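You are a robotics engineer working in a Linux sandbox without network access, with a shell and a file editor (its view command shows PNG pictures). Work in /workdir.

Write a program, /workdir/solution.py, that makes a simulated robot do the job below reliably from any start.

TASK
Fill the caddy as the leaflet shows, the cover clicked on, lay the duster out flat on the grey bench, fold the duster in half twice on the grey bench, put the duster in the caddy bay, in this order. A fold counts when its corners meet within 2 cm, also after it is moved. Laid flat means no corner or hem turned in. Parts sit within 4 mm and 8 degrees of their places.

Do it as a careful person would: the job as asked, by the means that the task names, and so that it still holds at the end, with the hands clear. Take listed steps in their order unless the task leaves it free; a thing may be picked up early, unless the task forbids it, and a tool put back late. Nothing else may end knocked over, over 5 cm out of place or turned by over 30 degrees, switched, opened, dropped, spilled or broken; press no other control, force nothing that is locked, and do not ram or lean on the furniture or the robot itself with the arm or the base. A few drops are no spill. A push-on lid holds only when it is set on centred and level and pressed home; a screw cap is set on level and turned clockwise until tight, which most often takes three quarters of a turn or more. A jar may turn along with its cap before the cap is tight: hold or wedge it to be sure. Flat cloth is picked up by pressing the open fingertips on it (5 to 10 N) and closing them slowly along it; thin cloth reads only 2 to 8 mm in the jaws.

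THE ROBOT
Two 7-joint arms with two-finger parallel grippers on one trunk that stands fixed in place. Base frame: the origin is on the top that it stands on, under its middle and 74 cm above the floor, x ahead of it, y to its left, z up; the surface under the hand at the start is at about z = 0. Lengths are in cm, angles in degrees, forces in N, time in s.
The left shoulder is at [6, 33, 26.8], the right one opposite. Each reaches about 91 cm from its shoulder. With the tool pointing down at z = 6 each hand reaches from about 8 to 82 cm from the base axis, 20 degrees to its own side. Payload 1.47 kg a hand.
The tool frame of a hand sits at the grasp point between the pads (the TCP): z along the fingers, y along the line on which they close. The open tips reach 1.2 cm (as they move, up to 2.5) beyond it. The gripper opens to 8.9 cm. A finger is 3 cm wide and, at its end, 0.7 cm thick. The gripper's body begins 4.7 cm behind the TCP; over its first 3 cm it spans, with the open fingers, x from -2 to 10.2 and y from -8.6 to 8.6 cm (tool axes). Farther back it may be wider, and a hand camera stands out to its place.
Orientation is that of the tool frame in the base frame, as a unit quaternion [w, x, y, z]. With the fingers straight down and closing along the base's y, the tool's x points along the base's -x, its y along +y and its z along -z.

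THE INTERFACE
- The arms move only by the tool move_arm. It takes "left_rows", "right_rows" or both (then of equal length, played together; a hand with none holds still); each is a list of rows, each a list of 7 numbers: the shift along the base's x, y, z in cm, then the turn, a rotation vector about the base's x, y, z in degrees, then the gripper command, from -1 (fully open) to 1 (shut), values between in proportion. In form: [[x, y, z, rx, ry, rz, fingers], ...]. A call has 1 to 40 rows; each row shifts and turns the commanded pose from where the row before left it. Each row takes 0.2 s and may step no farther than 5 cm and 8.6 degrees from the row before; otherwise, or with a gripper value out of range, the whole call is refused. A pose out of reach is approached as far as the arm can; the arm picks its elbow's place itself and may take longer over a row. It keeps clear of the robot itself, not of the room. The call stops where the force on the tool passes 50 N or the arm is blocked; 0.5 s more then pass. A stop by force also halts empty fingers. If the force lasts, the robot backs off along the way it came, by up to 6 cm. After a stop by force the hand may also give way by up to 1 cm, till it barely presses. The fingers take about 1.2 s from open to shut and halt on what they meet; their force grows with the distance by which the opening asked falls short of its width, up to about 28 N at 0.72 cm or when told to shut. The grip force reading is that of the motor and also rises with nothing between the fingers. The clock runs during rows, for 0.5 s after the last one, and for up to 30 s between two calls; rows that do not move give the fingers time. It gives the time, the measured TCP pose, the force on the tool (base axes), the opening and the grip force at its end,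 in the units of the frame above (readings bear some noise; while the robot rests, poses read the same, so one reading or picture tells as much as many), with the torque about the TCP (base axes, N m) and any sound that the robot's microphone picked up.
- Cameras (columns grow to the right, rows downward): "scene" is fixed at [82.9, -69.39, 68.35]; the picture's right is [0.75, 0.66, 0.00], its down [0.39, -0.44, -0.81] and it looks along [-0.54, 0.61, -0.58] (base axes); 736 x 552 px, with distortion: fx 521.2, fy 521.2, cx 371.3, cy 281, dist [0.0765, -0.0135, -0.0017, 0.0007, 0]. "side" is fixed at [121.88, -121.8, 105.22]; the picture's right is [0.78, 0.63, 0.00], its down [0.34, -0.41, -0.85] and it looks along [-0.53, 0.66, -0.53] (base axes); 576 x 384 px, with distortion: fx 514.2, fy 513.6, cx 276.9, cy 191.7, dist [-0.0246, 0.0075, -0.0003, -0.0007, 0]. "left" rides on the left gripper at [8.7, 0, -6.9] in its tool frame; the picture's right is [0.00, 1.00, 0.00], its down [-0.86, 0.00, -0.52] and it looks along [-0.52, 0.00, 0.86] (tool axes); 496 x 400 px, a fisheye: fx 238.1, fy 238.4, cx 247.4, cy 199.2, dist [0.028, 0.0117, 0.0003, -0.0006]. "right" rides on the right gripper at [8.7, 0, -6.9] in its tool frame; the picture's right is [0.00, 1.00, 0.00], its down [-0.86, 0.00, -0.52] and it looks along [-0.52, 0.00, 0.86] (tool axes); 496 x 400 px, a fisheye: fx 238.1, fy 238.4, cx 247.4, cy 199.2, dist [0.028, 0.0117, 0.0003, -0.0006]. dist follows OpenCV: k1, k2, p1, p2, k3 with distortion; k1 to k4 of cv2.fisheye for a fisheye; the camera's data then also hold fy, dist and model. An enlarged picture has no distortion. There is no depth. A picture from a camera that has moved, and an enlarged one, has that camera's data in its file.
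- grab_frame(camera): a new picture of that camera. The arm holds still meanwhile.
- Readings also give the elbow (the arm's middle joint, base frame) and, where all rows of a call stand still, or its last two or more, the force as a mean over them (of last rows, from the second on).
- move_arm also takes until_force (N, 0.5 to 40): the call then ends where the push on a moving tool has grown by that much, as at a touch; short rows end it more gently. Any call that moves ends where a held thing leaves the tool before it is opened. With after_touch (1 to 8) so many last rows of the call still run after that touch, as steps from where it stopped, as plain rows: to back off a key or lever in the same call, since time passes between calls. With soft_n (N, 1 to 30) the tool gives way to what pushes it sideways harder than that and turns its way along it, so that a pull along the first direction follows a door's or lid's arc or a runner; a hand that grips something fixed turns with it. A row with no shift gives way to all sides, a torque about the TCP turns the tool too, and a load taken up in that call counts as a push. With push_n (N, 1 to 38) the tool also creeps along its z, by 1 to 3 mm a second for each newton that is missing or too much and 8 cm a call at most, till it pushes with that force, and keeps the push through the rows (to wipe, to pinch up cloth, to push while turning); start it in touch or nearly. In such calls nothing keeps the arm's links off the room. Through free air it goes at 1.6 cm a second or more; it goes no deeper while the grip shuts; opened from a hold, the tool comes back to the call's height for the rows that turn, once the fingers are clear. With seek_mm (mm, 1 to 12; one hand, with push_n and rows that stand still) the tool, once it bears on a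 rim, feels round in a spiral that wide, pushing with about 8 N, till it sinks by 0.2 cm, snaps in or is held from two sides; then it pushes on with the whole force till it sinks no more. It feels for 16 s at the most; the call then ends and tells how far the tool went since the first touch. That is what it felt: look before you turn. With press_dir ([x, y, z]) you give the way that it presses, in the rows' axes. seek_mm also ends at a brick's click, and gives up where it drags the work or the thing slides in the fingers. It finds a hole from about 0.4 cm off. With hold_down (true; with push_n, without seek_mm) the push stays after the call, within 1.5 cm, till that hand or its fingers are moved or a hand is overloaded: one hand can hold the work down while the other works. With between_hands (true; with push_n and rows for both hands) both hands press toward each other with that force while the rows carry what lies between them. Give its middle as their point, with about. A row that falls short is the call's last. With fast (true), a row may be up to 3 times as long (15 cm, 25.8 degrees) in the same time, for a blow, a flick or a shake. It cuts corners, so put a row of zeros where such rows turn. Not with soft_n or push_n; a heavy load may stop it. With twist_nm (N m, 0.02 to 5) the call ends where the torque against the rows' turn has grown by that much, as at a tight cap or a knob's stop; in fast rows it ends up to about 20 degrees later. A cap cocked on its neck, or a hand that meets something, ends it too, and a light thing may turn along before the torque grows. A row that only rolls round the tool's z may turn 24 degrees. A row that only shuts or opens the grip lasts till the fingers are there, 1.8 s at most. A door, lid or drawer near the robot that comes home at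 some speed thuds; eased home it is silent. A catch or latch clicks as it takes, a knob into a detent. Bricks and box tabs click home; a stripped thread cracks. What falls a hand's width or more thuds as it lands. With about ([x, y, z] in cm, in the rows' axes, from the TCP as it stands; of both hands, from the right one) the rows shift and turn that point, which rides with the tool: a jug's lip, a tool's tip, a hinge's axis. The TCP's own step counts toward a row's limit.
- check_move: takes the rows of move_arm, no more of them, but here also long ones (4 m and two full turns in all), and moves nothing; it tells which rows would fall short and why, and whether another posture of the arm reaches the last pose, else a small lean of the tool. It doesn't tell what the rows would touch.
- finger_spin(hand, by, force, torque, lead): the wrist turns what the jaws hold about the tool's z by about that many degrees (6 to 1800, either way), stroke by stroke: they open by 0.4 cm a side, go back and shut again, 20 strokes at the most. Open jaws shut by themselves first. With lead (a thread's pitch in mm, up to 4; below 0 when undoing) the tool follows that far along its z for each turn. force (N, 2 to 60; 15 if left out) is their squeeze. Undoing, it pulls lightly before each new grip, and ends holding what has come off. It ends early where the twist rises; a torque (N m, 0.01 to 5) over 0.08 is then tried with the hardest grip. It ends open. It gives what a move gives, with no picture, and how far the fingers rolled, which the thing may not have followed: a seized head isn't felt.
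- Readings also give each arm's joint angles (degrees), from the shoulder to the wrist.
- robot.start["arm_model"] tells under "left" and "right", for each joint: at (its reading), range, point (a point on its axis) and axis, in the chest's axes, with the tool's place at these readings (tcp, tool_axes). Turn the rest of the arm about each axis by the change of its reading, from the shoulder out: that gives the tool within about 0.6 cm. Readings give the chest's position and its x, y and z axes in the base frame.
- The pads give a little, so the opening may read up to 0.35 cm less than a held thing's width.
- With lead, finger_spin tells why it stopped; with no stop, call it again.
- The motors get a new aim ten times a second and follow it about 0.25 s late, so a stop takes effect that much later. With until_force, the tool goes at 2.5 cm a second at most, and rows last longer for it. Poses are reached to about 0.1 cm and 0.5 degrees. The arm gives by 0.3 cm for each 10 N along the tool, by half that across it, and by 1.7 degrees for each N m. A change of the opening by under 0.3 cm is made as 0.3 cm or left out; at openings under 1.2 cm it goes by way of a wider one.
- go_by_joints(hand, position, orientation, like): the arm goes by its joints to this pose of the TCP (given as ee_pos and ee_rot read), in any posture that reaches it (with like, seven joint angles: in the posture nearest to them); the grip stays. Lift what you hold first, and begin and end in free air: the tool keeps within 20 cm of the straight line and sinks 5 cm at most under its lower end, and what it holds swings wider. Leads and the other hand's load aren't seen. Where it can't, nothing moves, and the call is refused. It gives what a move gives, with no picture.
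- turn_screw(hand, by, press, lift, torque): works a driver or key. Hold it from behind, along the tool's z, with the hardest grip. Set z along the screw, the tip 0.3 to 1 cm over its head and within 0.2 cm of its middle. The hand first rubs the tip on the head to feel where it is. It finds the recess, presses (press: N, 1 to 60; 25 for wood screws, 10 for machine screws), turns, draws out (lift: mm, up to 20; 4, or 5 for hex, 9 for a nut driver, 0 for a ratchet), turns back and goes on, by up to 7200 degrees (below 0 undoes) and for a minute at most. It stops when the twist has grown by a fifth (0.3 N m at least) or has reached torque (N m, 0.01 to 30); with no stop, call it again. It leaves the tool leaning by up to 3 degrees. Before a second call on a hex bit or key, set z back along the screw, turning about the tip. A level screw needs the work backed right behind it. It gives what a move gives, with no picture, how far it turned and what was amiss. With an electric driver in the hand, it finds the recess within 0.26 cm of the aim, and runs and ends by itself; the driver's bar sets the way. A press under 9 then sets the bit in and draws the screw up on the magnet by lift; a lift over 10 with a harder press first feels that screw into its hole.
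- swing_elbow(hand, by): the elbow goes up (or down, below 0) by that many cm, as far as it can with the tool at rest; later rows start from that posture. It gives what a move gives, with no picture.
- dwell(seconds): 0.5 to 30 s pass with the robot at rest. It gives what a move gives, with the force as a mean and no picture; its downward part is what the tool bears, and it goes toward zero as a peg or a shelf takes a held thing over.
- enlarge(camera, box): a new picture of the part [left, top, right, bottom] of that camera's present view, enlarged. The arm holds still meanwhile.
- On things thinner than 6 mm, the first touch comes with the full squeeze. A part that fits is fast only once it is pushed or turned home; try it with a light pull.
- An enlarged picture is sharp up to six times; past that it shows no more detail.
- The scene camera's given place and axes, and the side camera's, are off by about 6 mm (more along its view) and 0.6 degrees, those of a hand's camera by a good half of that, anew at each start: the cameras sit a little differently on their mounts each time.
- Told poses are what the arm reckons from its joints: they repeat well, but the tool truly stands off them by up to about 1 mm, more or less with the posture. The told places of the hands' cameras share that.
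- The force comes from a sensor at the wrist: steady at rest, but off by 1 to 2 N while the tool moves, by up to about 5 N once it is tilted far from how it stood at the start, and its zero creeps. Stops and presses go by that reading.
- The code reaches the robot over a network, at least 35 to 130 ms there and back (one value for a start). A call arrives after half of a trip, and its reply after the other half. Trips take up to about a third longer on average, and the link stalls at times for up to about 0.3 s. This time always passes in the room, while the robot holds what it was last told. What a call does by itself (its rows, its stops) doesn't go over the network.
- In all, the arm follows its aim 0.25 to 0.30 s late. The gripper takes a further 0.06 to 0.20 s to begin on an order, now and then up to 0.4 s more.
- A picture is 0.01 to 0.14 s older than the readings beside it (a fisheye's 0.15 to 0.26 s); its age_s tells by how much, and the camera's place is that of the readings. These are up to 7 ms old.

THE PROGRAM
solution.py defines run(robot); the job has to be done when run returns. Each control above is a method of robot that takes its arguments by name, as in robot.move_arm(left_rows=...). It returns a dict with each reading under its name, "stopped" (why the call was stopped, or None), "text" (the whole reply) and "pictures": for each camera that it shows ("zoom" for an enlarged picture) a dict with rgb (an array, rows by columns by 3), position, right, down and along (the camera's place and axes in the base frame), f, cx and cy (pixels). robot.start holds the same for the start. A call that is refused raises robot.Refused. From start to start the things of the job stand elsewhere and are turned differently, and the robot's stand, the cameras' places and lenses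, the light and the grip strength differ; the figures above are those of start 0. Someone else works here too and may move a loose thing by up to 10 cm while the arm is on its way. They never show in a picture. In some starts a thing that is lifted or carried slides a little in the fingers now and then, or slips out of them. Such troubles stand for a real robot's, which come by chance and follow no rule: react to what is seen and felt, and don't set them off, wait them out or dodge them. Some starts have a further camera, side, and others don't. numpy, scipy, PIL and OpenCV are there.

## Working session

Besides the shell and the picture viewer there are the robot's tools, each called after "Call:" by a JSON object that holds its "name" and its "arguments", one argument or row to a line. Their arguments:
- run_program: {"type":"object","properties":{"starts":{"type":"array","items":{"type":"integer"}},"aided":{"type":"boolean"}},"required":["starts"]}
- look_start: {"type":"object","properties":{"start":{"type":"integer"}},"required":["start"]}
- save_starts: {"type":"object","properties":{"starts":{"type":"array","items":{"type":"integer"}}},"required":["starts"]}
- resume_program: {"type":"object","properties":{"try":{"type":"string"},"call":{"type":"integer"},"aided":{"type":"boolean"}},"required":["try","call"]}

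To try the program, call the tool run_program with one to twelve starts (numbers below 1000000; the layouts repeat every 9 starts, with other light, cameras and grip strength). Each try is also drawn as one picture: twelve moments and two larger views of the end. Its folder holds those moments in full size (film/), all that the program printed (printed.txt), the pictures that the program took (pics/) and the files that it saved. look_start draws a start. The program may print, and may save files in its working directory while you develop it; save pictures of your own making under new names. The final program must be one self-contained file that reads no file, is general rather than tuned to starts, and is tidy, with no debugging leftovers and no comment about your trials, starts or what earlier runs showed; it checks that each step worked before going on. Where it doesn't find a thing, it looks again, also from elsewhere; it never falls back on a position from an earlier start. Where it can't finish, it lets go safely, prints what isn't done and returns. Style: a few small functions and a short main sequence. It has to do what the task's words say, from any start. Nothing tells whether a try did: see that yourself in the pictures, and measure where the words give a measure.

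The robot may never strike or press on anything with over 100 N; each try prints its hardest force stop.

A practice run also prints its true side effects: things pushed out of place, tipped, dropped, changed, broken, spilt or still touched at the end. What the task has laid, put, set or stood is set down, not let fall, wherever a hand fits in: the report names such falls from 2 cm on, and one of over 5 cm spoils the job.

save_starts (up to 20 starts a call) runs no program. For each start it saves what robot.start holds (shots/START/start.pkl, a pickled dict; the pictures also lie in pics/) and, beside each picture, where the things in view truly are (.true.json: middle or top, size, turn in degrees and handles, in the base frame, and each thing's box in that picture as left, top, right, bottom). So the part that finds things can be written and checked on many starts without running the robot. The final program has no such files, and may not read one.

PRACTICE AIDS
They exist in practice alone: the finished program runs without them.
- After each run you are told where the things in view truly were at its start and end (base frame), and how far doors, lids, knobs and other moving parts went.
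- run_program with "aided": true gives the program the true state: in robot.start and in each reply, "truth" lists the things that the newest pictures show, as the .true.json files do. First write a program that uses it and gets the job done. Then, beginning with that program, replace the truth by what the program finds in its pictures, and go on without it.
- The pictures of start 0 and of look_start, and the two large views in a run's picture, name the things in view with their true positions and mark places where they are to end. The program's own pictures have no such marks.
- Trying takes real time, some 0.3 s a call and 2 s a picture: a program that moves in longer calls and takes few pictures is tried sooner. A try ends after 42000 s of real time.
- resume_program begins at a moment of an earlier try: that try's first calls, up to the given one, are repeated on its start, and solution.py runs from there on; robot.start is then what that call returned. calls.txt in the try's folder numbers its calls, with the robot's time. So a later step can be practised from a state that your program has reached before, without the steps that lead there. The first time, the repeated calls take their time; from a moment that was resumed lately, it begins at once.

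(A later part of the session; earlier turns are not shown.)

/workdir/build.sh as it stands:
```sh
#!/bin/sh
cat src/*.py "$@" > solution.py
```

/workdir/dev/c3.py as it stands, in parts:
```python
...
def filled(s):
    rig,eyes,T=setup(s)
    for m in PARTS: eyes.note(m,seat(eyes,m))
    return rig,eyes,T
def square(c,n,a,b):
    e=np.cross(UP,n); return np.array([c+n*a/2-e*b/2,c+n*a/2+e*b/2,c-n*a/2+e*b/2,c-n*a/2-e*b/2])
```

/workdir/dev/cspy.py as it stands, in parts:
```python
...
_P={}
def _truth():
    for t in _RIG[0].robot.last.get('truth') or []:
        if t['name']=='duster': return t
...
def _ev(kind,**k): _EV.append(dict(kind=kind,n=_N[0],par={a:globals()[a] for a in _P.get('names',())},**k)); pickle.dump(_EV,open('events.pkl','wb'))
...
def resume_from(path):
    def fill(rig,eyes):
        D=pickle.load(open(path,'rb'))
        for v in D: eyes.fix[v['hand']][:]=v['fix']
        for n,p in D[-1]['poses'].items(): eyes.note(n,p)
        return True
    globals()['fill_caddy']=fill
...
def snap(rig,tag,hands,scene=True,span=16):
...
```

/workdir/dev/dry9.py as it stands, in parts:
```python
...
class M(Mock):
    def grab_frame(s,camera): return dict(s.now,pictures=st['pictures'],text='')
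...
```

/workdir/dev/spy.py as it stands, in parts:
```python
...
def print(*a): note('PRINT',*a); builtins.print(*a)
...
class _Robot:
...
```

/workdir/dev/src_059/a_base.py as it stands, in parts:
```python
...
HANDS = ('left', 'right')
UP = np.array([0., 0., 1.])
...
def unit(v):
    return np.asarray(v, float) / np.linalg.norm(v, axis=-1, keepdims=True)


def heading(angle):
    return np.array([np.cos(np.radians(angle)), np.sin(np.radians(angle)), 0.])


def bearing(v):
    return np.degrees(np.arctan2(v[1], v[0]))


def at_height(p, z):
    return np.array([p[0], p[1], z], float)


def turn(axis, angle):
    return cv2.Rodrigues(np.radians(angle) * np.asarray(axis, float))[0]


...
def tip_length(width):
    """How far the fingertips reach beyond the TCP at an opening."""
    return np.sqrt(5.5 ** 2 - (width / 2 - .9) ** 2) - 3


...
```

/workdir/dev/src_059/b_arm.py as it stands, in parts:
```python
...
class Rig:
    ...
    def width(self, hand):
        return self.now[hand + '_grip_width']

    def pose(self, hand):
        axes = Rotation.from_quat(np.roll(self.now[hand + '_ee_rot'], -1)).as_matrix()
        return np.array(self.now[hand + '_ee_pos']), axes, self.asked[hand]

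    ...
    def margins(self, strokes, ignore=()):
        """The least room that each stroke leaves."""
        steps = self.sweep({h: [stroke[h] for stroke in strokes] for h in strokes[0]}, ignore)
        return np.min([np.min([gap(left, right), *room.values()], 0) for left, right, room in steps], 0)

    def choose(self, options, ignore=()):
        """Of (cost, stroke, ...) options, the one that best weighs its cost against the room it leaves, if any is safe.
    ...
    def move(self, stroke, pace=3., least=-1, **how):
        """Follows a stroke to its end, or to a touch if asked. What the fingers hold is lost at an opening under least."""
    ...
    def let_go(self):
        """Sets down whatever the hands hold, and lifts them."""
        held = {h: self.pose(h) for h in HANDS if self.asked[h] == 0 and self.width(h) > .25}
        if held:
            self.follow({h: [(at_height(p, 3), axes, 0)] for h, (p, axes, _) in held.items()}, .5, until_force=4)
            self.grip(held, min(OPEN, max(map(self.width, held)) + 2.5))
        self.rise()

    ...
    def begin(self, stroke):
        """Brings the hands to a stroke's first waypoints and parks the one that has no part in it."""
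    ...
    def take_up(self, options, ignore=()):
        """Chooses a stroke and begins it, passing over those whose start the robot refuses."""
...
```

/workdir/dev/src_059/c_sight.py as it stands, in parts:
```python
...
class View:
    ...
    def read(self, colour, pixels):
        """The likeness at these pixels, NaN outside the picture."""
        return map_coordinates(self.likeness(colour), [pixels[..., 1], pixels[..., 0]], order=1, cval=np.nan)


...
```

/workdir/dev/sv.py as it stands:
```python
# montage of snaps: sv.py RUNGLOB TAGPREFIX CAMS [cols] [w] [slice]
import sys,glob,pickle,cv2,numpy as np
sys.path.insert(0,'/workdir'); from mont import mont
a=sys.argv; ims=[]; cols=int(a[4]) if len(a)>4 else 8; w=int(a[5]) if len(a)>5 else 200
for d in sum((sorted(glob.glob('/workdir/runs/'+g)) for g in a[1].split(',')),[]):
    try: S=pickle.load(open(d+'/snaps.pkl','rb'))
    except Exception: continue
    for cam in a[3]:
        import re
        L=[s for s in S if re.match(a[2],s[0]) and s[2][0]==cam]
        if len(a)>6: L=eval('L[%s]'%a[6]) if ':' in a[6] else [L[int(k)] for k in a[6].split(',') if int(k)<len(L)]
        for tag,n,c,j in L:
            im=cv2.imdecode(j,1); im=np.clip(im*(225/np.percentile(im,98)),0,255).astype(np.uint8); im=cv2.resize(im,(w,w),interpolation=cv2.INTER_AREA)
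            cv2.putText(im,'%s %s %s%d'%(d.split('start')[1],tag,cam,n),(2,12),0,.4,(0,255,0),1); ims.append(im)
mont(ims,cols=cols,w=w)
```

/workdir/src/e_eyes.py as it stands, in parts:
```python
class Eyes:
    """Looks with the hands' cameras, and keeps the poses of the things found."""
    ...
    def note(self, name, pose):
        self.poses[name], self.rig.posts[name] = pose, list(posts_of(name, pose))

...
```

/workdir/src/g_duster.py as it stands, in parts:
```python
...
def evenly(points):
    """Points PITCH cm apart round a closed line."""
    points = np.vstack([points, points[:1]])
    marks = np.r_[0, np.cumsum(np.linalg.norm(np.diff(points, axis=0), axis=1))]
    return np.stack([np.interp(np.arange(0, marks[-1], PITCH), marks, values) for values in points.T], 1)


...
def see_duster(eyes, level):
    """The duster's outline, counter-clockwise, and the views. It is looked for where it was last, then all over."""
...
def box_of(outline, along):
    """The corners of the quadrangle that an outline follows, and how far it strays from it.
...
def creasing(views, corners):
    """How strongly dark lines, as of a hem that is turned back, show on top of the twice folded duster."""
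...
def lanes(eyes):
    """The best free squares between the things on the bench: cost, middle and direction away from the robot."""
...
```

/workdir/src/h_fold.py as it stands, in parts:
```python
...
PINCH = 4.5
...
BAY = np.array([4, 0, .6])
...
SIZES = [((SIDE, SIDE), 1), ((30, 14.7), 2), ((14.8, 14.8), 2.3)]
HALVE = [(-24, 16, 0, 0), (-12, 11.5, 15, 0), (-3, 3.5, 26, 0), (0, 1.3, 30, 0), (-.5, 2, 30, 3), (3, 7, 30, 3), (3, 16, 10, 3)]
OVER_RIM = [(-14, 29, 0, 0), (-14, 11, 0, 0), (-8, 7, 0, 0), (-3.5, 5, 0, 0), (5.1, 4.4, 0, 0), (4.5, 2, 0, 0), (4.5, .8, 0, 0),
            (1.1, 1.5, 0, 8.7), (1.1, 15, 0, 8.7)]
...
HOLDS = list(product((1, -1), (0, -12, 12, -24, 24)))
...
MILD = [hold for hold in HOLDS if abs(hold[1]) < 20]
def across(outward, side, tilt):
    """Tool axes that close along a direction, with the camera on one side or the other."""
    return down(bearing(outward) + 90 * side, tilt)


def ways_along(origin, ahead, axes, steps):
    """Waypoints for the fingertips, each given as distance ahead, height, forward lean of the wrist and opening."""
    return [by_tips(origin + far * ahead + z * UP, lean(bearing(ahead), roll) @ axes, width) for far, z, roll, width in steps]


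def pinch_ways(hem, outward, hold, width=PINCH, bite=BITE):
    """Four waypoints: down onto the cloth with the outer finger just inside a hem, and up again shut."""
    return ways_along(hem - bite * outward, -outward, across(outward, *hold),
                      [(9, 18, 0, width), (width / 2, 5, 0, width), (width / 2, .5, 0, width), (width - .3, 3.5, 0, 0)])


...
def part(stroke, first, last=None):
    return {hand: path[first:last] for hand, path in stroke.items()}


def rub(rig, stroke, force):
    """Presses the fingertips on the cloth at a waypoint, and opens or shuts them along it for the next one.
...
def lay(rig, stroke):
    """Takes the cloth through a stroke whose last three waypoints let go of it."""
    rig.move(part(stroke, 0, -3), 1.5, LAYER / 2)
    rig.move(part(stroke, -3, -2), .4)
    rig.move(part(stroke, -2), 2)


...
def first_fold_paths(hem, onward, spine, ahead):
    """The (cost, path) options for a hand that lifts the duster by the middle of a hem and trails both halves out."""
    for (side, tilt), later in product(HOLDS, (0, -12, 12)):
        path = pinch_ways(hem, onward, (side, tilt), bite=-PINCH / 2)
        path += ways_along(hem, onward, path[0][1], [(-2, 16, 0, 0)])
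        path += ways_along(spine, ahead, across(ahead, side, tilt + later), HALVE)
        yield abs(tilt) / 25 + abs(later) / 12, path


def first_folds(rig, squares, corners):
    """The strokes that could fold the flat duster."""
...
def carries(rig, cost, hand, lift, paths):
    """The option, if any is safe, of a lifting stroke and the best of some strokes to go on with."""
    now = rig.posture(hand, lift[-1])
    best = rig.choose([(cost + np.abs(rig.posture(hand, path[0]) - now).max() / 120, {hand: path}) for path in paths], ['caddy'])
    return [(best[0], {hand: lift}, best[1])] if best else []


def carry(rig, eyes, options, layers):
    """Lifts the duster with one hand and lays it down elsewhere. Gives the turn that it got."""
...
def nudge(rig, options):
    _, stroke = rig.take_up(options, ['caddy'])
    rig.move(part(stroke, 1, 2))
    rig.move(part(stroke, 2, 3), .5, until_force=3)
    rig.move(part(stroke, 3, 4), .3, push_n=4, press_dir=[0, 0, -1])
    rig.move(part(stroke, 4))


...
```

```bash
cd /workdir
cat > dev/s17.py <<'EOF'

# ---- study: fold 1 variants from a flat state; each run takes the next line of q.txt
import glob as _g
_Q=open('/workdir/q.txt').read().strip().split('\n')
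_K=max(int(d.split('/')[-1][:3]) for d in _g.glob('/workdir/runs/[0-9]*'))-int(_Q[0].split()[0])
V=dict(ins=1.5,skew=(0,0),w=4.5,off=0,lays=[(0,30,30)],force=10); V.update(eval('dict(%s)'%_Q[1+min(max(_K,0),len(_Q)-2)]))
resume_from('/workdir/runs/%s/views.pkl'%_Q[0].split()[1])
def _corners(rig):
    rig.robot.grab_frame(camera='scene'); return np.array(_truth()['own_corners'])
def tend_duster(rig,eyes,folds):
    c0=_corners(rig); C=box_of(evenly(c0[ConvexHull(c0[:,:2]).vertices]*(1,1,0)),heading(0))[0]
    _,stroke,way=rig.choose(first_folds(rig,lanes(eyes)[:1],C)); ahead=-way; u=way; v=np.cross(u,UP)
    side={h:int((stroke[h][-1][0]-np.mean([stroke[k][-1][0] for k in HANDS],0))@v<0) for h in HANDS}
    hems=(C+np.roll(C,-1,0))/2; S={}; G={}
    for h,path in stroke.items():
        tip=path[2][0]+tip_length(PINCH)*path[2][1][:,2]; hem=hems[np.argmin(np.linalg.norm(hems-tip,axis=1))]; inw=unit(C.mean(0)-hem)
        on=np.cross(inw,UP); on*=np.sign(on@ahead); R=turn(UP,V['skew'][side[h]]); w=V['w']
        at=hem+V['ins']*inw+V['off']*on
        S[h]=ways_along(at,-R@on,R@path[0][1],[(4,18,0,w),(0,5,0,w),(0,.5,0,w),(w/2-.3,3.5,0,0)])+ways_along(at,-on,path[0][1],[(2,16,0,0)])
        end=path[8][0]+tip_length(0)*path[8][1][:,2]; G[h]=at_height(end,0)+(V['ins']-1.5)*v*(2*side[h]-1),path[5][1]
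    rig.begin(S); rig.move(part(S,1,2)); rub(rig,part(S,2),V['force']); W=[rig.width(h) for h in HANDS]; rig.move(part(S,3),1.5)
    print(_Q[1+min(max(_K,0),len(_Q)-2)],np.round(W,1),end=' ')
    def show(tag):
        c=_corners(rig); o=np.argsort(-c@v); R,L=(x[np.argsort(c0[x]@ahead)] for x in (o[:2],o[2:]))
        print(tag,'AB'[R[1]%2],'R %.1f,%.1f L %.1f,%.1f'%tuple((c[k[1]]-c[k[0]])@w for k in (R,L) for w in (u,v)))
    for k,(psi,*rolls) in enumerate(V['lays']):
        P={h:ways_along(G[h][0],ahead,turn(UP,psi)@G[h][1],[(f,z,r*rolls[side[h]]/30,w) for f,z,r,w in V.get('path',HALVE)]) for h in HANDS}
        m=rig.margins([P])[0]
        if m<-2.5: print('unsafe',psi,rolls,m); continue
        rig.move(part(P,0,1),2); snap(rig,'h%d'%k,HANDS,span=25); rig.move(part(P,1,-3),1.5); snap(rig,'l%d'%k,HANDS,span=25)
        if k+1<len(V['lays']): show((psi,*rolls)); rig.move({h:P[h][2:0:-1] for h in HANDS},2.5)
    lay(rig,part(P,-3)); show('let go')
    return True
EOF
printf '63 063_start196\nlays=[(0,30,30),(0,0,0),(0,45,45),(0,45,0),(0,0,45),(35,30,30),(-35,30,30),(0,45,45)]\n' > q.txt; ./build.sh dev/spy.py dev/cspy.py dev/s17.py; cat dev/spy.py | head -40
```

```text
# ---- dev spy
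import builtins, pickle, time
np.set_printoptions(precision=2,suppress=True,linewidth=200)
_LOG=open('log.txt','w'); _RIG=[]; _VIEWS=[]
def note(*a): builtins.print('[%.0f #%d]'%(_RIG[0].now['t'],_N[0]) if _RIG else '',*a,file=_LOG,flush=True)
def print(*a): note('PRINT',*a); builtins.print(*a)
_N=[0]
def _wrap(owner,name,show):
    f=owner[name] if isinstance(owner,dict) else getattr(owner,name)
    def g(*a,**k):
        r=f(*a,**k); show(r,*a,**k); return r
    if isinstance(owner,dict): owner[name]=g
    else: setattr(owner,name,g)
class _Robot:
    def __init__(s,r): s._r=r; s.start=r.start; s.Refused=r.Refused
    def __getattr__(s,n):
        def f(**k):
            _N[0]+=1
            try: x=getattr(s._r,n)(**k)
            except s.Refused as e: note('REFUSED',n,{a:np.round(b,1).tolist() if a!='hand' else b for a,b in k.items() if 'rows' not in a},str(e)[:100]); raise
            s.last=x
            ex=[l[:160] for l in x['text'].split('\n') if not l.startswith(('t:','left_','right_','chest','hardest','head pan','stops so','stopped','left joints','right joints'))] if n in('move_arm','go_by_joints') else []
            if n in('move_arm','go_by_joints') and (x['stopped'] or ex or len([a for a in k if 'rows' not in a]) and n=='move_arm'):
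                note(' ',n,{a:b for a,b in k.items() if 'rows' not in a and n=='move_arm'},*[f"{h[0]} {np.array(x[h+'_ee_pos'])} F{np.array(x[h+'_force']).round(1)} w{x[h+'_grip_width']}" for h in HANDS if h+'_rows' in k or k.get('hand')==h],(x['stopped'] or '')[:60],*ex)
            return x
        return f
_wrap(Rig,'__init__',lambda r,s,*a:_RIG.append(s))
_IN=[0]
_find=find
def find(views,name,*a):
    _IN[0]=1; r=_find(views,name,*a); _IN[0]=0
    note('find',name,r[0] and r[0][0],r[0] and 'yaw %.0f up %.2f'%(bearing(r[0][1][:,0]),r[0][1][2,2]),'%.2f'%r[1]); return r
_wrap(globals(),'fit',lambda r,views,pieces,pose,*a:_IN[0] or note('fit',len(views),[n for n in SHAPES if SHAPES[n] is pieces or SEATED[n] is pieces],r[0][0]-pose[0],'%.2f'%r[1]))
_wrap(Eyes,'shoot',lambda v,s,h,*a:_VIEWS.append(dict(n=_N[0],hand=h,pic=v.picture,fix=v.fix.copy(),truth=s.rig.robot.last.get('truth'),poses=dict(s.poses))))
_wrap(Rig,'choose',lambda r,s,*a,**k:r and len(next(iter(r[1].values())))>1 and note('chose %.2f'%r[0],list(r[1]),'room',s.margins([r[1]],*a[1:],**k)))
_run=run
def run(robot):
    t0=time.time()
    try: _run(_Robot(robot))
```

Call:
{"name": "resume_program", "arguments": {
  "try": "063_start196",
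  "call": 291,
  "aided": true
}}

```text
start 196: the program crashed; ended at 656 s after 14 calls; force stops 0; side effects: duster is still touched; picture: runs/064_start196/film.png
truly, at the start (base frame, cm): pump bottle middle [32.2, -34.4, 6.6], turned 109.0 degrees; slim black marker middle [28.4, -23.0, 6.9], turned 109.0 degrees; slim orange marker middle [30.2, -28.2, 6.9], turned 109.0 degrees; red eraser middle [38.8, -22.7, 2.5], turned 109.0 degrees; pump cover middle [42.0, -32.2, 2.6], turned 109.0 degrees; duster middle [27.4, 2.8, 2.0], its own corners [[36.1, 7.5, 0.3], [35.7, -2.5, 0.4], [17.6, -3.1, 0.3], [26.1, 14.9, 0.6]], 29% lying open; grey bench top [12.6, -2.0, 0.0], turned -90.0 degrees; caddy bay top [37.6, 39.0, 0.6], turned 90.0 degrees; small parts board middle [35.4, -28.1, 1.9], turned 109.0 degrees; cleaning caddy middle [37.6, 35.0, 2.0], turned 90.0 degrees
truly, at the end (base frame, cm): pump bottle middle [31.0, 25.0, 6.3], turned 118.0 degrees; slim black marker middle [36.5, 22.7, 6.2], turned 105.0 degrees; slim orange marker middle [36.6, 27.1, 6.2], turned 114.0 degrees; red eraser middle [43.3, 25.1, 2.2], turned 0.0 degrees; pump cover middle [31.0, 25.0, 10.8], turned 105.0 degrees; duster middle [31.7, 0.3, 9.2], its own corners [[30.3, 15.4, 2.7], [31.1, 15.1, 2.4], [31.2, -14.7, 2.6], [30.2, -14.2, 2.5]], 9% lying open; grey bench top [12.6, -2.0, 0.0], turned -90.0 degrees; caddy bay top [37.7, 39.0, 0.6], turned 90.0 degrees; small parts board middle [35.5, -28.0, 1.9], turned 108.0 degrees; cleaning caddy middle [37.7, 35.0, 2.0], turned 90.0 degrees
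Traceback (most recent call last):
  File "solution.py", line 1409, in run
    try: _run(_Robot(robot))
         ~~~~^^^^^^^^^^^^^^^
  File "solution.py", line 1369, in run
    persist(rig, 'folding and stowing the duster', 36, tend_duster, rig, eyes, [])
    ~~~~~~~^^^^^^^^^^^^^^^^^^^^^^^^^^^^^^^^^^^^^^^^^^^^^^^^^^^^^^^^^^^^^^^^^^^^^^^
  File "solution.py", line 1349, in persist
    if step(*arguments):
       ~~~~^^^^^^^^^^^^
  File "solution.py", line 1485, in tend_duster
    print(_Q[1+min(max(_K,0),len(_Q)-2)],np.round(W,1),end=' ')
    ~~~~~^^^^^^^^^^^^^^^^^^^^^^^^^^^^^^^^^^^^^^^^^^^^^^^^^^^^^^
TypeError: print() got an unexpected keyword argument 'end'
```

```bash
cd /workdir; sed -i "s/,np.round(W,1),end=' ')/,np.round(W,1))/" dev/s17.py; sed -i '1s/63/64/' q.txt; sed -i '1s/.*/65 063_start196/' q.txt; ./build.sh dev/spy.py dev/cspy.py dev/s17.py
```

```text
(no output)
```

Call:
{"name": "resume_program", "arguments": {
  "try": "063_start196",
  "call": 291,
  "aided": true
}}

```text
start 196: the program ran to its end; ended at 768 s after 135 calls; force stops 0; side effects: none; picture: runs/065_start196/film.png
truly, at the start (base frame, cm): pump bottle middle [32.2, -34.4, 6.6], turned 109.0 degrees; slim black marker middle [28.4, -23.0, 6.9], turned 109.0 degrees; slim orange marker middle [30.2, -28.2, 6.9], turned 109.0 degrees; red eraser middle [38.8, -22.7, 2.5], turned 109.0 degrees; pump cover middle [42.0, -32.2, 2.6], turned 109.0 degrees; duster middle [27.4, 2.8, 2.0], its own corners [[36.1, 7.5, 0.3], [35.7, -2.5, 0.4], [17.6, -3.1, 0.3], [26.1, 14.9, 0.6]], 29% lying open; grey bench top [12.6, -2.0, 0.0], turned -90.0 degrees; caddy bay top [37.6, 39.0, 0.6], turned 90.0 degrees; small parts board middle [35.4, -28.1, 1.9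], turned 109.0 degrees; cleaning caddy middle [37.6, 35.0, 2.0], turned 90.0 degrees
truly, at the end (base frame, cm): pump bottle middle [31.0, 25.0, 6.3], turned 118.0 degrees; slim black marker middle [36.5, 22.7, 6.2], turned 105.0 degrees; slim orange marker middle [36.6, 27.1, 6.2], turned 114.0 degrees; red eraser middle [43.3, 25.1, 2.2], turned 0.0 degrees; pump cover middle [31.0, 25.0, 10.8], turned 105.0 degrees; duster middle [40.8, 1.1, 0.7], its own corners [[34.2, 16.2, 1.0], [34.2, 16.0, 0.4], [34.3, -13.9, 0.4], [33.9, -13.5, 1.4]], 52% lying open; grey bench top [12.6, -2.0, 0.0], turned -90.0 degrees; caddy bay top [37.7, 39.0, 0.6], turned 90.0 degrees; small parts board middle [35.5, -28.0, 1.9], turned 108.0 degrees; cleaning caddy middle [37.7, 35.0, 2.0], turned 90.0 degrees
lays=[(0,30,30),(0,0,0),(0,45,45),(0,45,0),(0,0,45),(35,30,30),(-35,30,30),(0,45,45)] [0.5 0.4]
(0, 30, 30) B R -0.4,-0.3 L -0.9,-0.4
(0, 0, 0) B R -0.5,-0.3 L -0.5,-0.3
(0, 45, 45) B R -0.1,-0.2 L -0.3,-0.2
(0, 45, 0) B R -0.2,-0.1 L -0.3,-0.1
(0, 0, 45) B R -0.4,-0.1 L -0.3,-0.1
(35, 30, 30) B R -0.8,-0.0 L -0.7,0.2
(-35, 30, 30) B R 0.1,-0.3 L -0.1,-0.4
let go B R 0.0,-0.2 L -0.4,-0.4
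```

```bash
cd /workdir; sed -i "s/np.argsort(c0\[x\]@ahead)/np.argsort(-c0[x]@ahead)/" dev/s17.py; python3 dev/sv.py '065*' '[hl][0256]' rs 8 200
cat > q.txt <<'EOF'
66 063_start196
ins=0,skew=(20,20),lays=[(0,40,40)]
ins=0,skew=(-20,-20),lays=[(0,40,40)]
ins=4,skew=(20,20),lays=[(0,40,40)]
ins=4,skew=(-20,-20),lays=[(0,40,40)]
EOF
./build.sh dev/spy.py dev/cspy.py dev/s17.py
```

```text
(no output)
```

View /tmp/m.png

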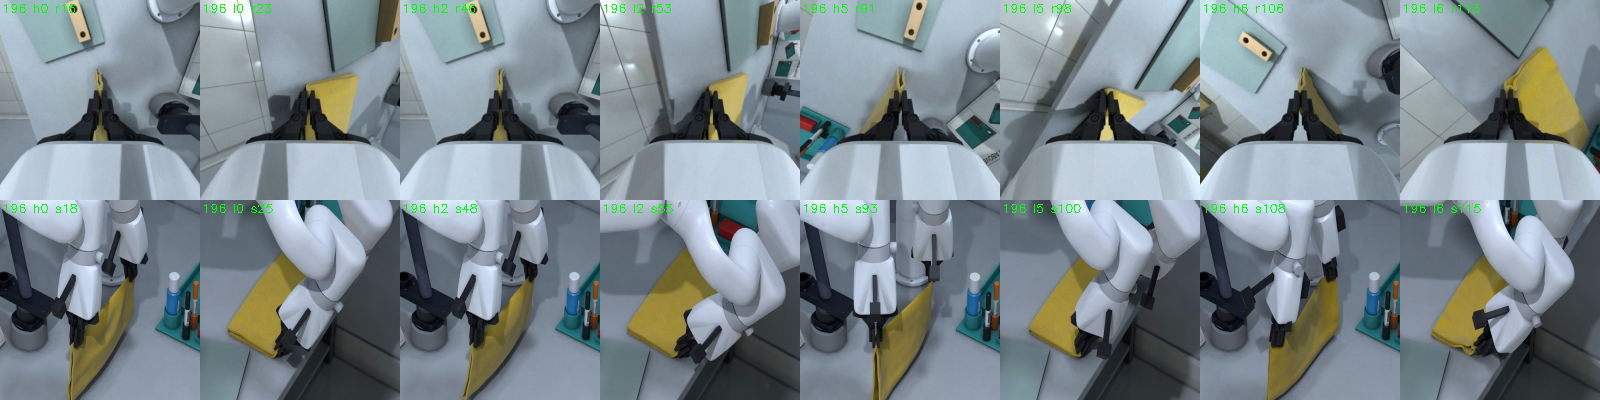

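Call:
{"name": "resume_program", "arguments": {
  "try": "063_start196",
  "call": 291,
  "aided": true
}}

```text
start 196: the program ran to its end; ended at 670 s after 30 calls; force stops 0; side effects: none; picture: runs/066_start196/film.png
truly, at the start (base frame, cm): pump bottle middle [32.2, -34.4, 6.6], turned 109.0 degrees; slim black marker middle [28.4, -23.0, 6.9], turned 109.0 degrees; slim orange marker middle [30.2, -28.2, 6.9], turned 109.0 degrees; red eraser middle [38.8, -22.7, 2.5], turned 109.0 degrees; pump cover middle [42.0, -32.2, 2.6], turned 109.0 degrees; duster middle [27.4, 2.8, 2.0], its own corners [[36.1, 7.5, 0.3], [35.7, -2.5, 0.4], [17.6, -3.1, 0.3], [26.1, 14.9, 0.6]], 29% lying open; grey bench top [12.6, -2.0, 0.0], turned -90.0 degrees; caddy bay top [37.6, 39.0, 0.6], turned 90.0 degrees; small parts board middle [35.4, -28.1, 1.9], turned 109.0 degrees; cleaning caddy middle [37.6, 35.0, 2.0], turned 90.0 degrees
truly, at the end (base frame, cm): pump bottle middle [31.0, 25.0, 6.3], turned 118.0 degrees; slim black marker middle [36.5, 22.7, 6.2], turned 105.0 degrees; slim orange marker middle [36.6, 27.1, 6.2], turned 114.0 degrees; red eraser middle [43.3, 25.1, 2.2], turned 0.0 degrees; pump cover middle [31.0, 25.0, 10.8], turned 105.0 degrees; duster middle [41.9, 1.3, 0.7], its own corners [[34.3, 16.4, 0.3], [37.6, 16.3, 0.3], [35.0, -13.3, 0.3], [35.1, -13.4, 1.0]], 52% lying open; grey bench top [12.6, -2.0, 0.0], turned -90.0 degrees; caddy bay top [37.7, 39.0, 0.6], turned 90.0 degrees; small parts board middle [35.5, -28.0, 1.9], turned 108.0 degrees; cleaning caddy middle [37.7, 35.0, 2.0], turned 90.0 degrees
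ins=0,skew=(20,20),lays=[(0,40,40)] [0.6 0.5]
let go A R 3.3,0.1 L -0.1,-0.1
```

```bash
cd /workdir && cat > q.txt <<'EOF'
67 063_start196
ins=4.1,skew=(20,20),lays=[(0,40,40)]
ins=4.1,skew=(-20,-20),lays=[(0,40,40)]
EOF
```

```text
(no output)
```

Call:
{"name": "resume_program", "arguments": {
  "try": "063_start196",
  "call": 291,
  "aided": true
}}

```text
start 196: the program ran to its end; ended at 671 s after 30 calls; force stops 0; side effects: none; picture: runs/067_start196/film.png
truly, at the start (base frame, cm): pump bottle middle [32.2, -34.4, 6.6], turned 109.0 degrees; slim black marker middle [28.4, -23.0, 6.9], turned 109.0 degrees; slim orange marker middle [30.2, -28.2, 6.9], turned 109.0 degrees; red eraser middle [38.8, -22.7, 2.5], turned 109.0 degrees; pump cover middle [42.0, -32.2, 2.6], turned 109.0 degrees; duster middle [27.4, 2.8, 2.0], its own corners [[36.1, 7.5, 0.3], [35.7, -2.5, 0.4], [17.6, -3.1, 0.3], [26.1, 14.9, 0.6]], 29% lying open; grey bench top [12.6, -2.0, 0.0], turned -90.0 degrees; caddy bay top [37.6, 39.0, 0.6], turned 90.0 degrees; small parts board middle [35.4, -28.1, 1.9], turned 109.0 degrees; cleaning caddy middle [37.6, 35.0, 2.0], turned 90.0 degrees
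truly, at the end (base frame, cm): pump bottle middle [31.0, 25.0, 6.3], turned 118.0 degrees; slim black marker middle [36.5, 22.7, 6.2], turned 105.0 degrees; slim orange marker middle [36.6, 27.1, 6.2], turned 114.0 degrees; red eraser middle [43.3, 25.1, 2.2], turned 0.0 degrees; pump cover middle [31.0, 25.0, 10.8], turned 105.0 degrees; duster middle [42.7, 0.8, 0.7], its own corners [[36.5, 16.8, 0.3], [34.5, 13.8, 0.6], [37.8, -15.6, 0.5], [35.2, -12.3, 1.2]], 53% lying open; grey bench top [12.6, -2.0, 0.0], turned -90.0 degrees; caddy bay top [37.7, 39.0, 0.6], turned 90.0 degrees; small parts board middle [35.5, -28.0, 1.9], turned 108.0 degrees; cleaning caddy middle [37.7, 35.0, 2.0], turned 90.0 degrees
ins=4.1,skew=(20,20),lays=[(0,40,40)] [0.6 0.5]
let go A R -2.0,3.0 L 2.6,3.3
```

Call:
{"name": "resume_program", "arguments": {
  "try": "063_start196",
  "call": 291,
  "aided": true
}}

```text
start 196: the program ran to its end; ended at 670 s after 30 calls; force stops 0; side effects: none; picture: runs/068_start196/film.png
truly, at the start (base frame, cm): pump bottle middle [32.2, -34.4, 6.6], turned 109.0 degrees; slim black marker middle [28.4, -23.0, 6.9], turned 109.0 degrees; slim orange marker middle [30.2, -28.2, 6.9], turned 109.0 degrees; red eraser middle [38.8, -22.7, 2.5], turned 109.0 degrees; pump cover middle [42.0, -32.2, 2.6], turned 109.0 degrees; duster middle [27.4, 2.8, 2.0], its own corners [[36.1, 7.5, 0.3], [35.7, -2.5, 0.4], [17.6, -3.1, 0.3], [26.1, 14.9, 0.6]], 29% lying open; grey bench top [12.6, -2.0, 0.0], turned -90.0 degrees; caddy bay top [37.6, 39.0, 0.6], turned 90.0 degrees; small parts board middle [35.4, -28.1, 1.9], turned 109.0 degrees; cleaning caddy middle [37.6, 35.0, 2.0], turned 90.0 degrees
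truly, at the end (base frame, cm): pump bottle middle [31.0, 25.0, 6.3], turned 118.0 degrees; slim black marker middle [36.5, 22.7, 6.2], turned 105.0 degrees; slim orange marker middle [36.6, 27.1, 6.2], turned 114.0 degrees; red eraser middle [43.3, 25.1, 2.2], turned 0.0 degrees; pump cover middle [31.0, 25.0, 10.8], turned 105.0 degrees; duster middle [41.5, 0.8, 0.7], its own corners [[34.3, 15.3, 1.0], [35.1, 16.2, 0.3], [35.0, -13.6, 0.3], [34.2, -14.2, 1.2]], 52% lying open; grey bench top [12.6, -2.0, 0.0], turned -90.0 degrees; caddy bay top [37.7, 39.0, 0.6], turned 90.0 degrees; small parts board middle [35.5, -28.0, 1.9], turned 108.0 degrees; cleaning caddy middle [37.7, 35.0, 2.0], turned 90.0 degrees
ins=4.1,skew=(-20,-20),lays=[(0,40,40)] [0.4 0.4]
let go A R 0.8,-0.9 L 0.8,-0.6
```

```bash
cd /workdir
python3 - <<'EOF'
s=open('src/h_fold.py').read()
s=s.replace("HALVE = [(-24, 16, 0, 0), (-12, 11.5, 15, 0), (-3, 3.5, 26, 0), (0, 1.3, 30, 0), (-.5, 2, 30, 3), (3, 7, 30, 3), (3, 16, 10, 3)]\n","")
s=s.replace("""    for (side, tilt), later in product(HOLDS, (0, -12, 12)):
        path = pinch_ways(hem, onward""","""    for (side, tilt), later, roll in product(HOLDS, (0, -12, 12), (45, 30)):
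        path = pinch_ways(hem, onward""")
s=s.replace("""across(ahead, side, tilt + later), HALVE)
        yield abs(tilt) / 25 + abs(later) / 12, path""","""across(ahead, side, tilt + later), [
            (-24, 16, 0, 0), (-12, 11.5, roll / 2, 0), (-3, 3.5, roll, 0), (0, 1.3, roll, 0),
            (-.5, 2, roll, 3), (3, 7, roll, 3), (3, 16, 10, 3)])
        yield abs(tilt) / 25 + abs(later) / 12 + (45 - roll) / 15, path""")
open('src/h_fold.py','w').write(s)
EOF
cat > dev/s18.py <<'EOF'

# ---- study: bench pats, carry A/B2, jog variants
_S=dict(n=0,tag=None); _P['names']=('VAR',); VAR=''
def _hash(): return int(abs(_RIG[0].robot.start['pictures']['scene']['position'][0])*100)
_B2=shelvings
def _A2(rig, eyes, corners):
    p, axes = eyes.poses['caddy']
    along=unit(corners[1]-corners[0])
    hem,outward,bite,at,quarters=corners[0]+4.5*along,np.cross(along,UP),1.7,(-.3,-1.8,0),(90,180,270)
    frames = [axes @ turn(UP, quarter) for quarter in quarters]
    for hand, hold in product(HANDS, MILD):
        lift = pinch_ways(hem, outward, hold, 8.5, bite)
        lift += ways_along(hem, -outward, lift[0][1], [(13, 11, 0, 0), (13, 29, 0, 0)])
        yield from carries(rig, abs(hold[1]) / 12, hand, lift, [
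            ways_along(p + axes @ BAY + frame @ at, frame[:, 0], across(frame[:, 0], *hold), OVER_RIM) for frame in frames])
def _box(eyes,folds):
    o,views=see_duster(eyes,1.8); c=box_of(evenly(o[ConvexHull(o[:,:2]).vertices]),folds[0])[0]
    return c,creasing(views,c)
def _read(rig,tag):
    global VAR
    rig.robot.grab_frame(camera='scene'); t=_truth()
    if not t:
        for h in HANDS:
            rig.robot.grab_frame(camera=h); t=t or _truth()
    VAR=tag; _ev('lay',r=np.eye(3),stroke={'left':0}); _ev('see',outline=None,truth=t); return np.array(t['own_corners'])
def _front(c,u,v): return (c@u).max()*u+(c@v).max()*v
def _pats(rig,C):
    u=unit(C[0]+C[1]-C[2]-C[3]); v=np.cross(u,UP); f=C[0]-1.3*u
    def ways(hold,deep):
        a=across(v,*hold); w=8.7-1.2-deep
        return ways_along(f,v,a,[(-3.2,18,0,8.7),(-3.2,5.5,7,8.7),(-3.2,.3,7,8.7),(-7.55+w/2,.9,7,w),(-3.2,1.2,7,8.7),(-3.2,8,0,8.7)])
    _,st,hold=rig.take_up([(abs(hold[1])/12,{h:ways(hold,2)},hold) for h,hold in product(HANDS,MILD)]); h,=st
    for deep in (1.4,2.8):
        st={h:ways(hold,deep)}; rig.move(part(st,1,2)); rig.move(part(st,2,3),.5,until_force=3); z=rig.pose(h)[0][2]-tip_length(8.7)
        p,a,w=st[h][3]; rig.move({h:[(at_height(p,z+tip_length(w)+.05),a,w)]},.2); snap(rig,'pat',[h]); _read(rig,'in%.1f'%deep)
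        rig.move(part(st,4),1); _read(rig,'pat%.1f'%deep)
JOGS=[('base',-6.4,-6.6,6,'u',.4,1.3,0),('v-only',-6.4,-6.6,6,'u',-.8,1.3,0),('near',-4.5,-4.2,5,'u',.4,1.3,0),('far',-6.4,-11,6,'u',.4,1.3,0),
      ('wedge',-6.4,-6.6,6,'u',.2,1.3,7),('alongv',-3.3,-7,6,'v',.4,1.3,0),('near2',-4.5,-4.8,5,'u',.2,2.1,0),('base2',-6.4,-6.6,6,'u',.2,2.1,0)]
def _jogs(rig,eyes,C):
    p,axes=eyes.poses['caddy']; u=unit(C[0]+C[1]-C[2]-C[3]); tw=(bearing(axes[:,0])-bearing(u)+45)%90-45; U=turn(UP,tw)@u; Vv=np.cross(U,UP)
    K=at_height(p+axes@BAY,0)+9.4*(U+Vv)
    def slide(f,u0,f1,u1,du,dv,w,cl):
        O=[]
        for h,hold in product(HANDS,MILD):
            P=[]
            for F,uu,steps in ((f,u0,[(0,15,0,w),(0,6,0,w),(0,1.5,0,w)]),(f1,u1,[(0,2.7,0,w),(0,15,0,w)])):
                vv=np.cross(uu,UP); d=uu if cl=='u' else vv; P+=ways_along(F+du*uu+dv*vv,d,across(d,*hold),steps)
            O.append((abs(hold[1])/12+np.linalg.norm(rig.pose(h)[0]-P[0][0])/30+np.abs(rig.pose(h)[1]-P[0][1]).max()/2,{h:P}))
        nudge(rig,O)
    mid=K-1.5*(U+Vv); slide(C[0],u,mid,U,-7,-7,6,'u'); c=_read(rig,'mid'); k=_hash()%6
    for name,du,dv,w,cl,ou,ov,tw in JOGS[k:6]+JOGS[:k]+JOGS[6:][::1 if k%2 else -1]:
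        end=K+ou*U+ov*Vv; u1=turn(UP,-tw)@U
        try:
            slide(_front(c,U,Vv),U,end,u1,du,dv,w,cl); _read(rig,name); snap(rig,name,[min(HANDS,key=lambda h:rig.pose(h)[0][2])],False,40)
            slide(end,u1,mid,U,du,dv,w,cl); c=_read(rig,'mid')
        except Setback as e: note('JOG',name,e); rig.let_go()
_tend=tend_duster
def tend_duster(rig,eyes,folds):
    global VAR
    _S['n']+=1
    if _S['n']>12 and not folds or _S['n']>16: return True
    if len(folds)<2: return _tend(rig,eyes,folds)
    c,cr=_box(eyes,folds)
    if 'todo' not in _S:
        if cr>.08: return _tend(rig,eyes,folds)
        _S['todo']=['pat','carry','jog']; _read(rig,'F2')
    if not _S['todo']: return True
    x=_S['todo'].pop(0)
    if x=='pat': _pats(rig,c)
    if x=='carry': VAR='AB'[_hash()//6%2]; folds[0]=carry(rig,eyes,(_A2 if VAR=='A' else _B2)(rig,eyes,c),4)@folds[0]
    if x=='jog': _jogs(rig,eyes,c); return True
EOF
./build.sh; cat > dev/dry10.py <<'EOF'
import os; os.makedirs('/tmp/w',exist_ok=True); os.chdir('/tmp/w')
exec(open('/workdir/dev/mock.py').read())
for f in ('spy','cspy','s18'): exec(open('/workdir/dev/%s.py'%f).read())
print=builtins.print
for lay_ in (0,2,3,8):
  _RIG.clear(); rig,eyes,T=filled(lay_); eyes.trailed=np.zeros(3)
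  st=rig.robot.start
  class M(Mock):
    def grab_frame(s,camera): return dict(s.now,pictures=st['pictures'],text='',truth=[dict(name='duster',own_corners=[CC]*4)])
    def enlarge(s,camera,box): return dict(s.now,pictures={'zoom':st['pictures'][camera]},text='')
  CC=np.zeros(3); rig.robot=_Robot(M(st)); poses=eyes.poses; eyes=Eyes(rig); eyes.poses=poses
  L=lanes(eyes); c,p,a=L[0]
  t=time.time(); o=rig.choose(first_folds(rig,L,square(p,a,29.6,29.6))); print(lay_,'F1',o[0],o[2],[np.degrees(np.arccos(-P[8][1][2,2])).round() for P in o[1].values()],time.time()-t)
  C=box_of(evenly(square(p+5*a+7.4*np.cross(UP,a),a,14.8,14.8)),-a)[0]; CC=C[0]; _pats(rig,C)
  p,ax=eyes.poses['caddy']
  for q in (0,1,2,3):
    d=turn(UP,90*q+3)@ax[:,0]; C=box_of(evenly(square(at_height(p+ax@BAY,0),d,14.8,14.8)),d)[0]; CC=C[0]; n=len(_EV)
    try: _jogs(rig,eyes,C)
    except Setback as e: print(e)
    print(q,(len(_EV)-n)//4,end='; ')
EOF
python3 dev/dry10.py 2>&1 | tail
```

```text
0 F1 4.508871130596431 [-1.  0. -0.] [np.float64(32.0), np.float64(32.0)] 7.664127588272095
0 8; 1 8; 2 7; 3 8; 2 F1 4.797486349666324 [-0.61  0.79 -0.  ] [np.float64(30.0), np.float64(30.0)] 6.439061880111694
0 8; 1 8; 2 7; 3 8; 3 F1 3.8291623889605138 [-0.71  0.71 -0.  ] [np.float64(32.0), np.float64(30.0)] 6.409160375595093
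Traceback (most recent call last):
  File "/workdir/dev/dry10.py", line 14, in <module>
    C=box_of(evenly(square(p+5*a+7.4*np.cross(UP,a),a,14.8,14.8)),-a)[0]; CC=C[0]; _pats(rig,C)
                                                                                   ~~~~~^^^^^^^
  File "<string>", line 32, in _pats
  File "<string>", line 271, in take_up
x.Setback: no safe way for the arms
```

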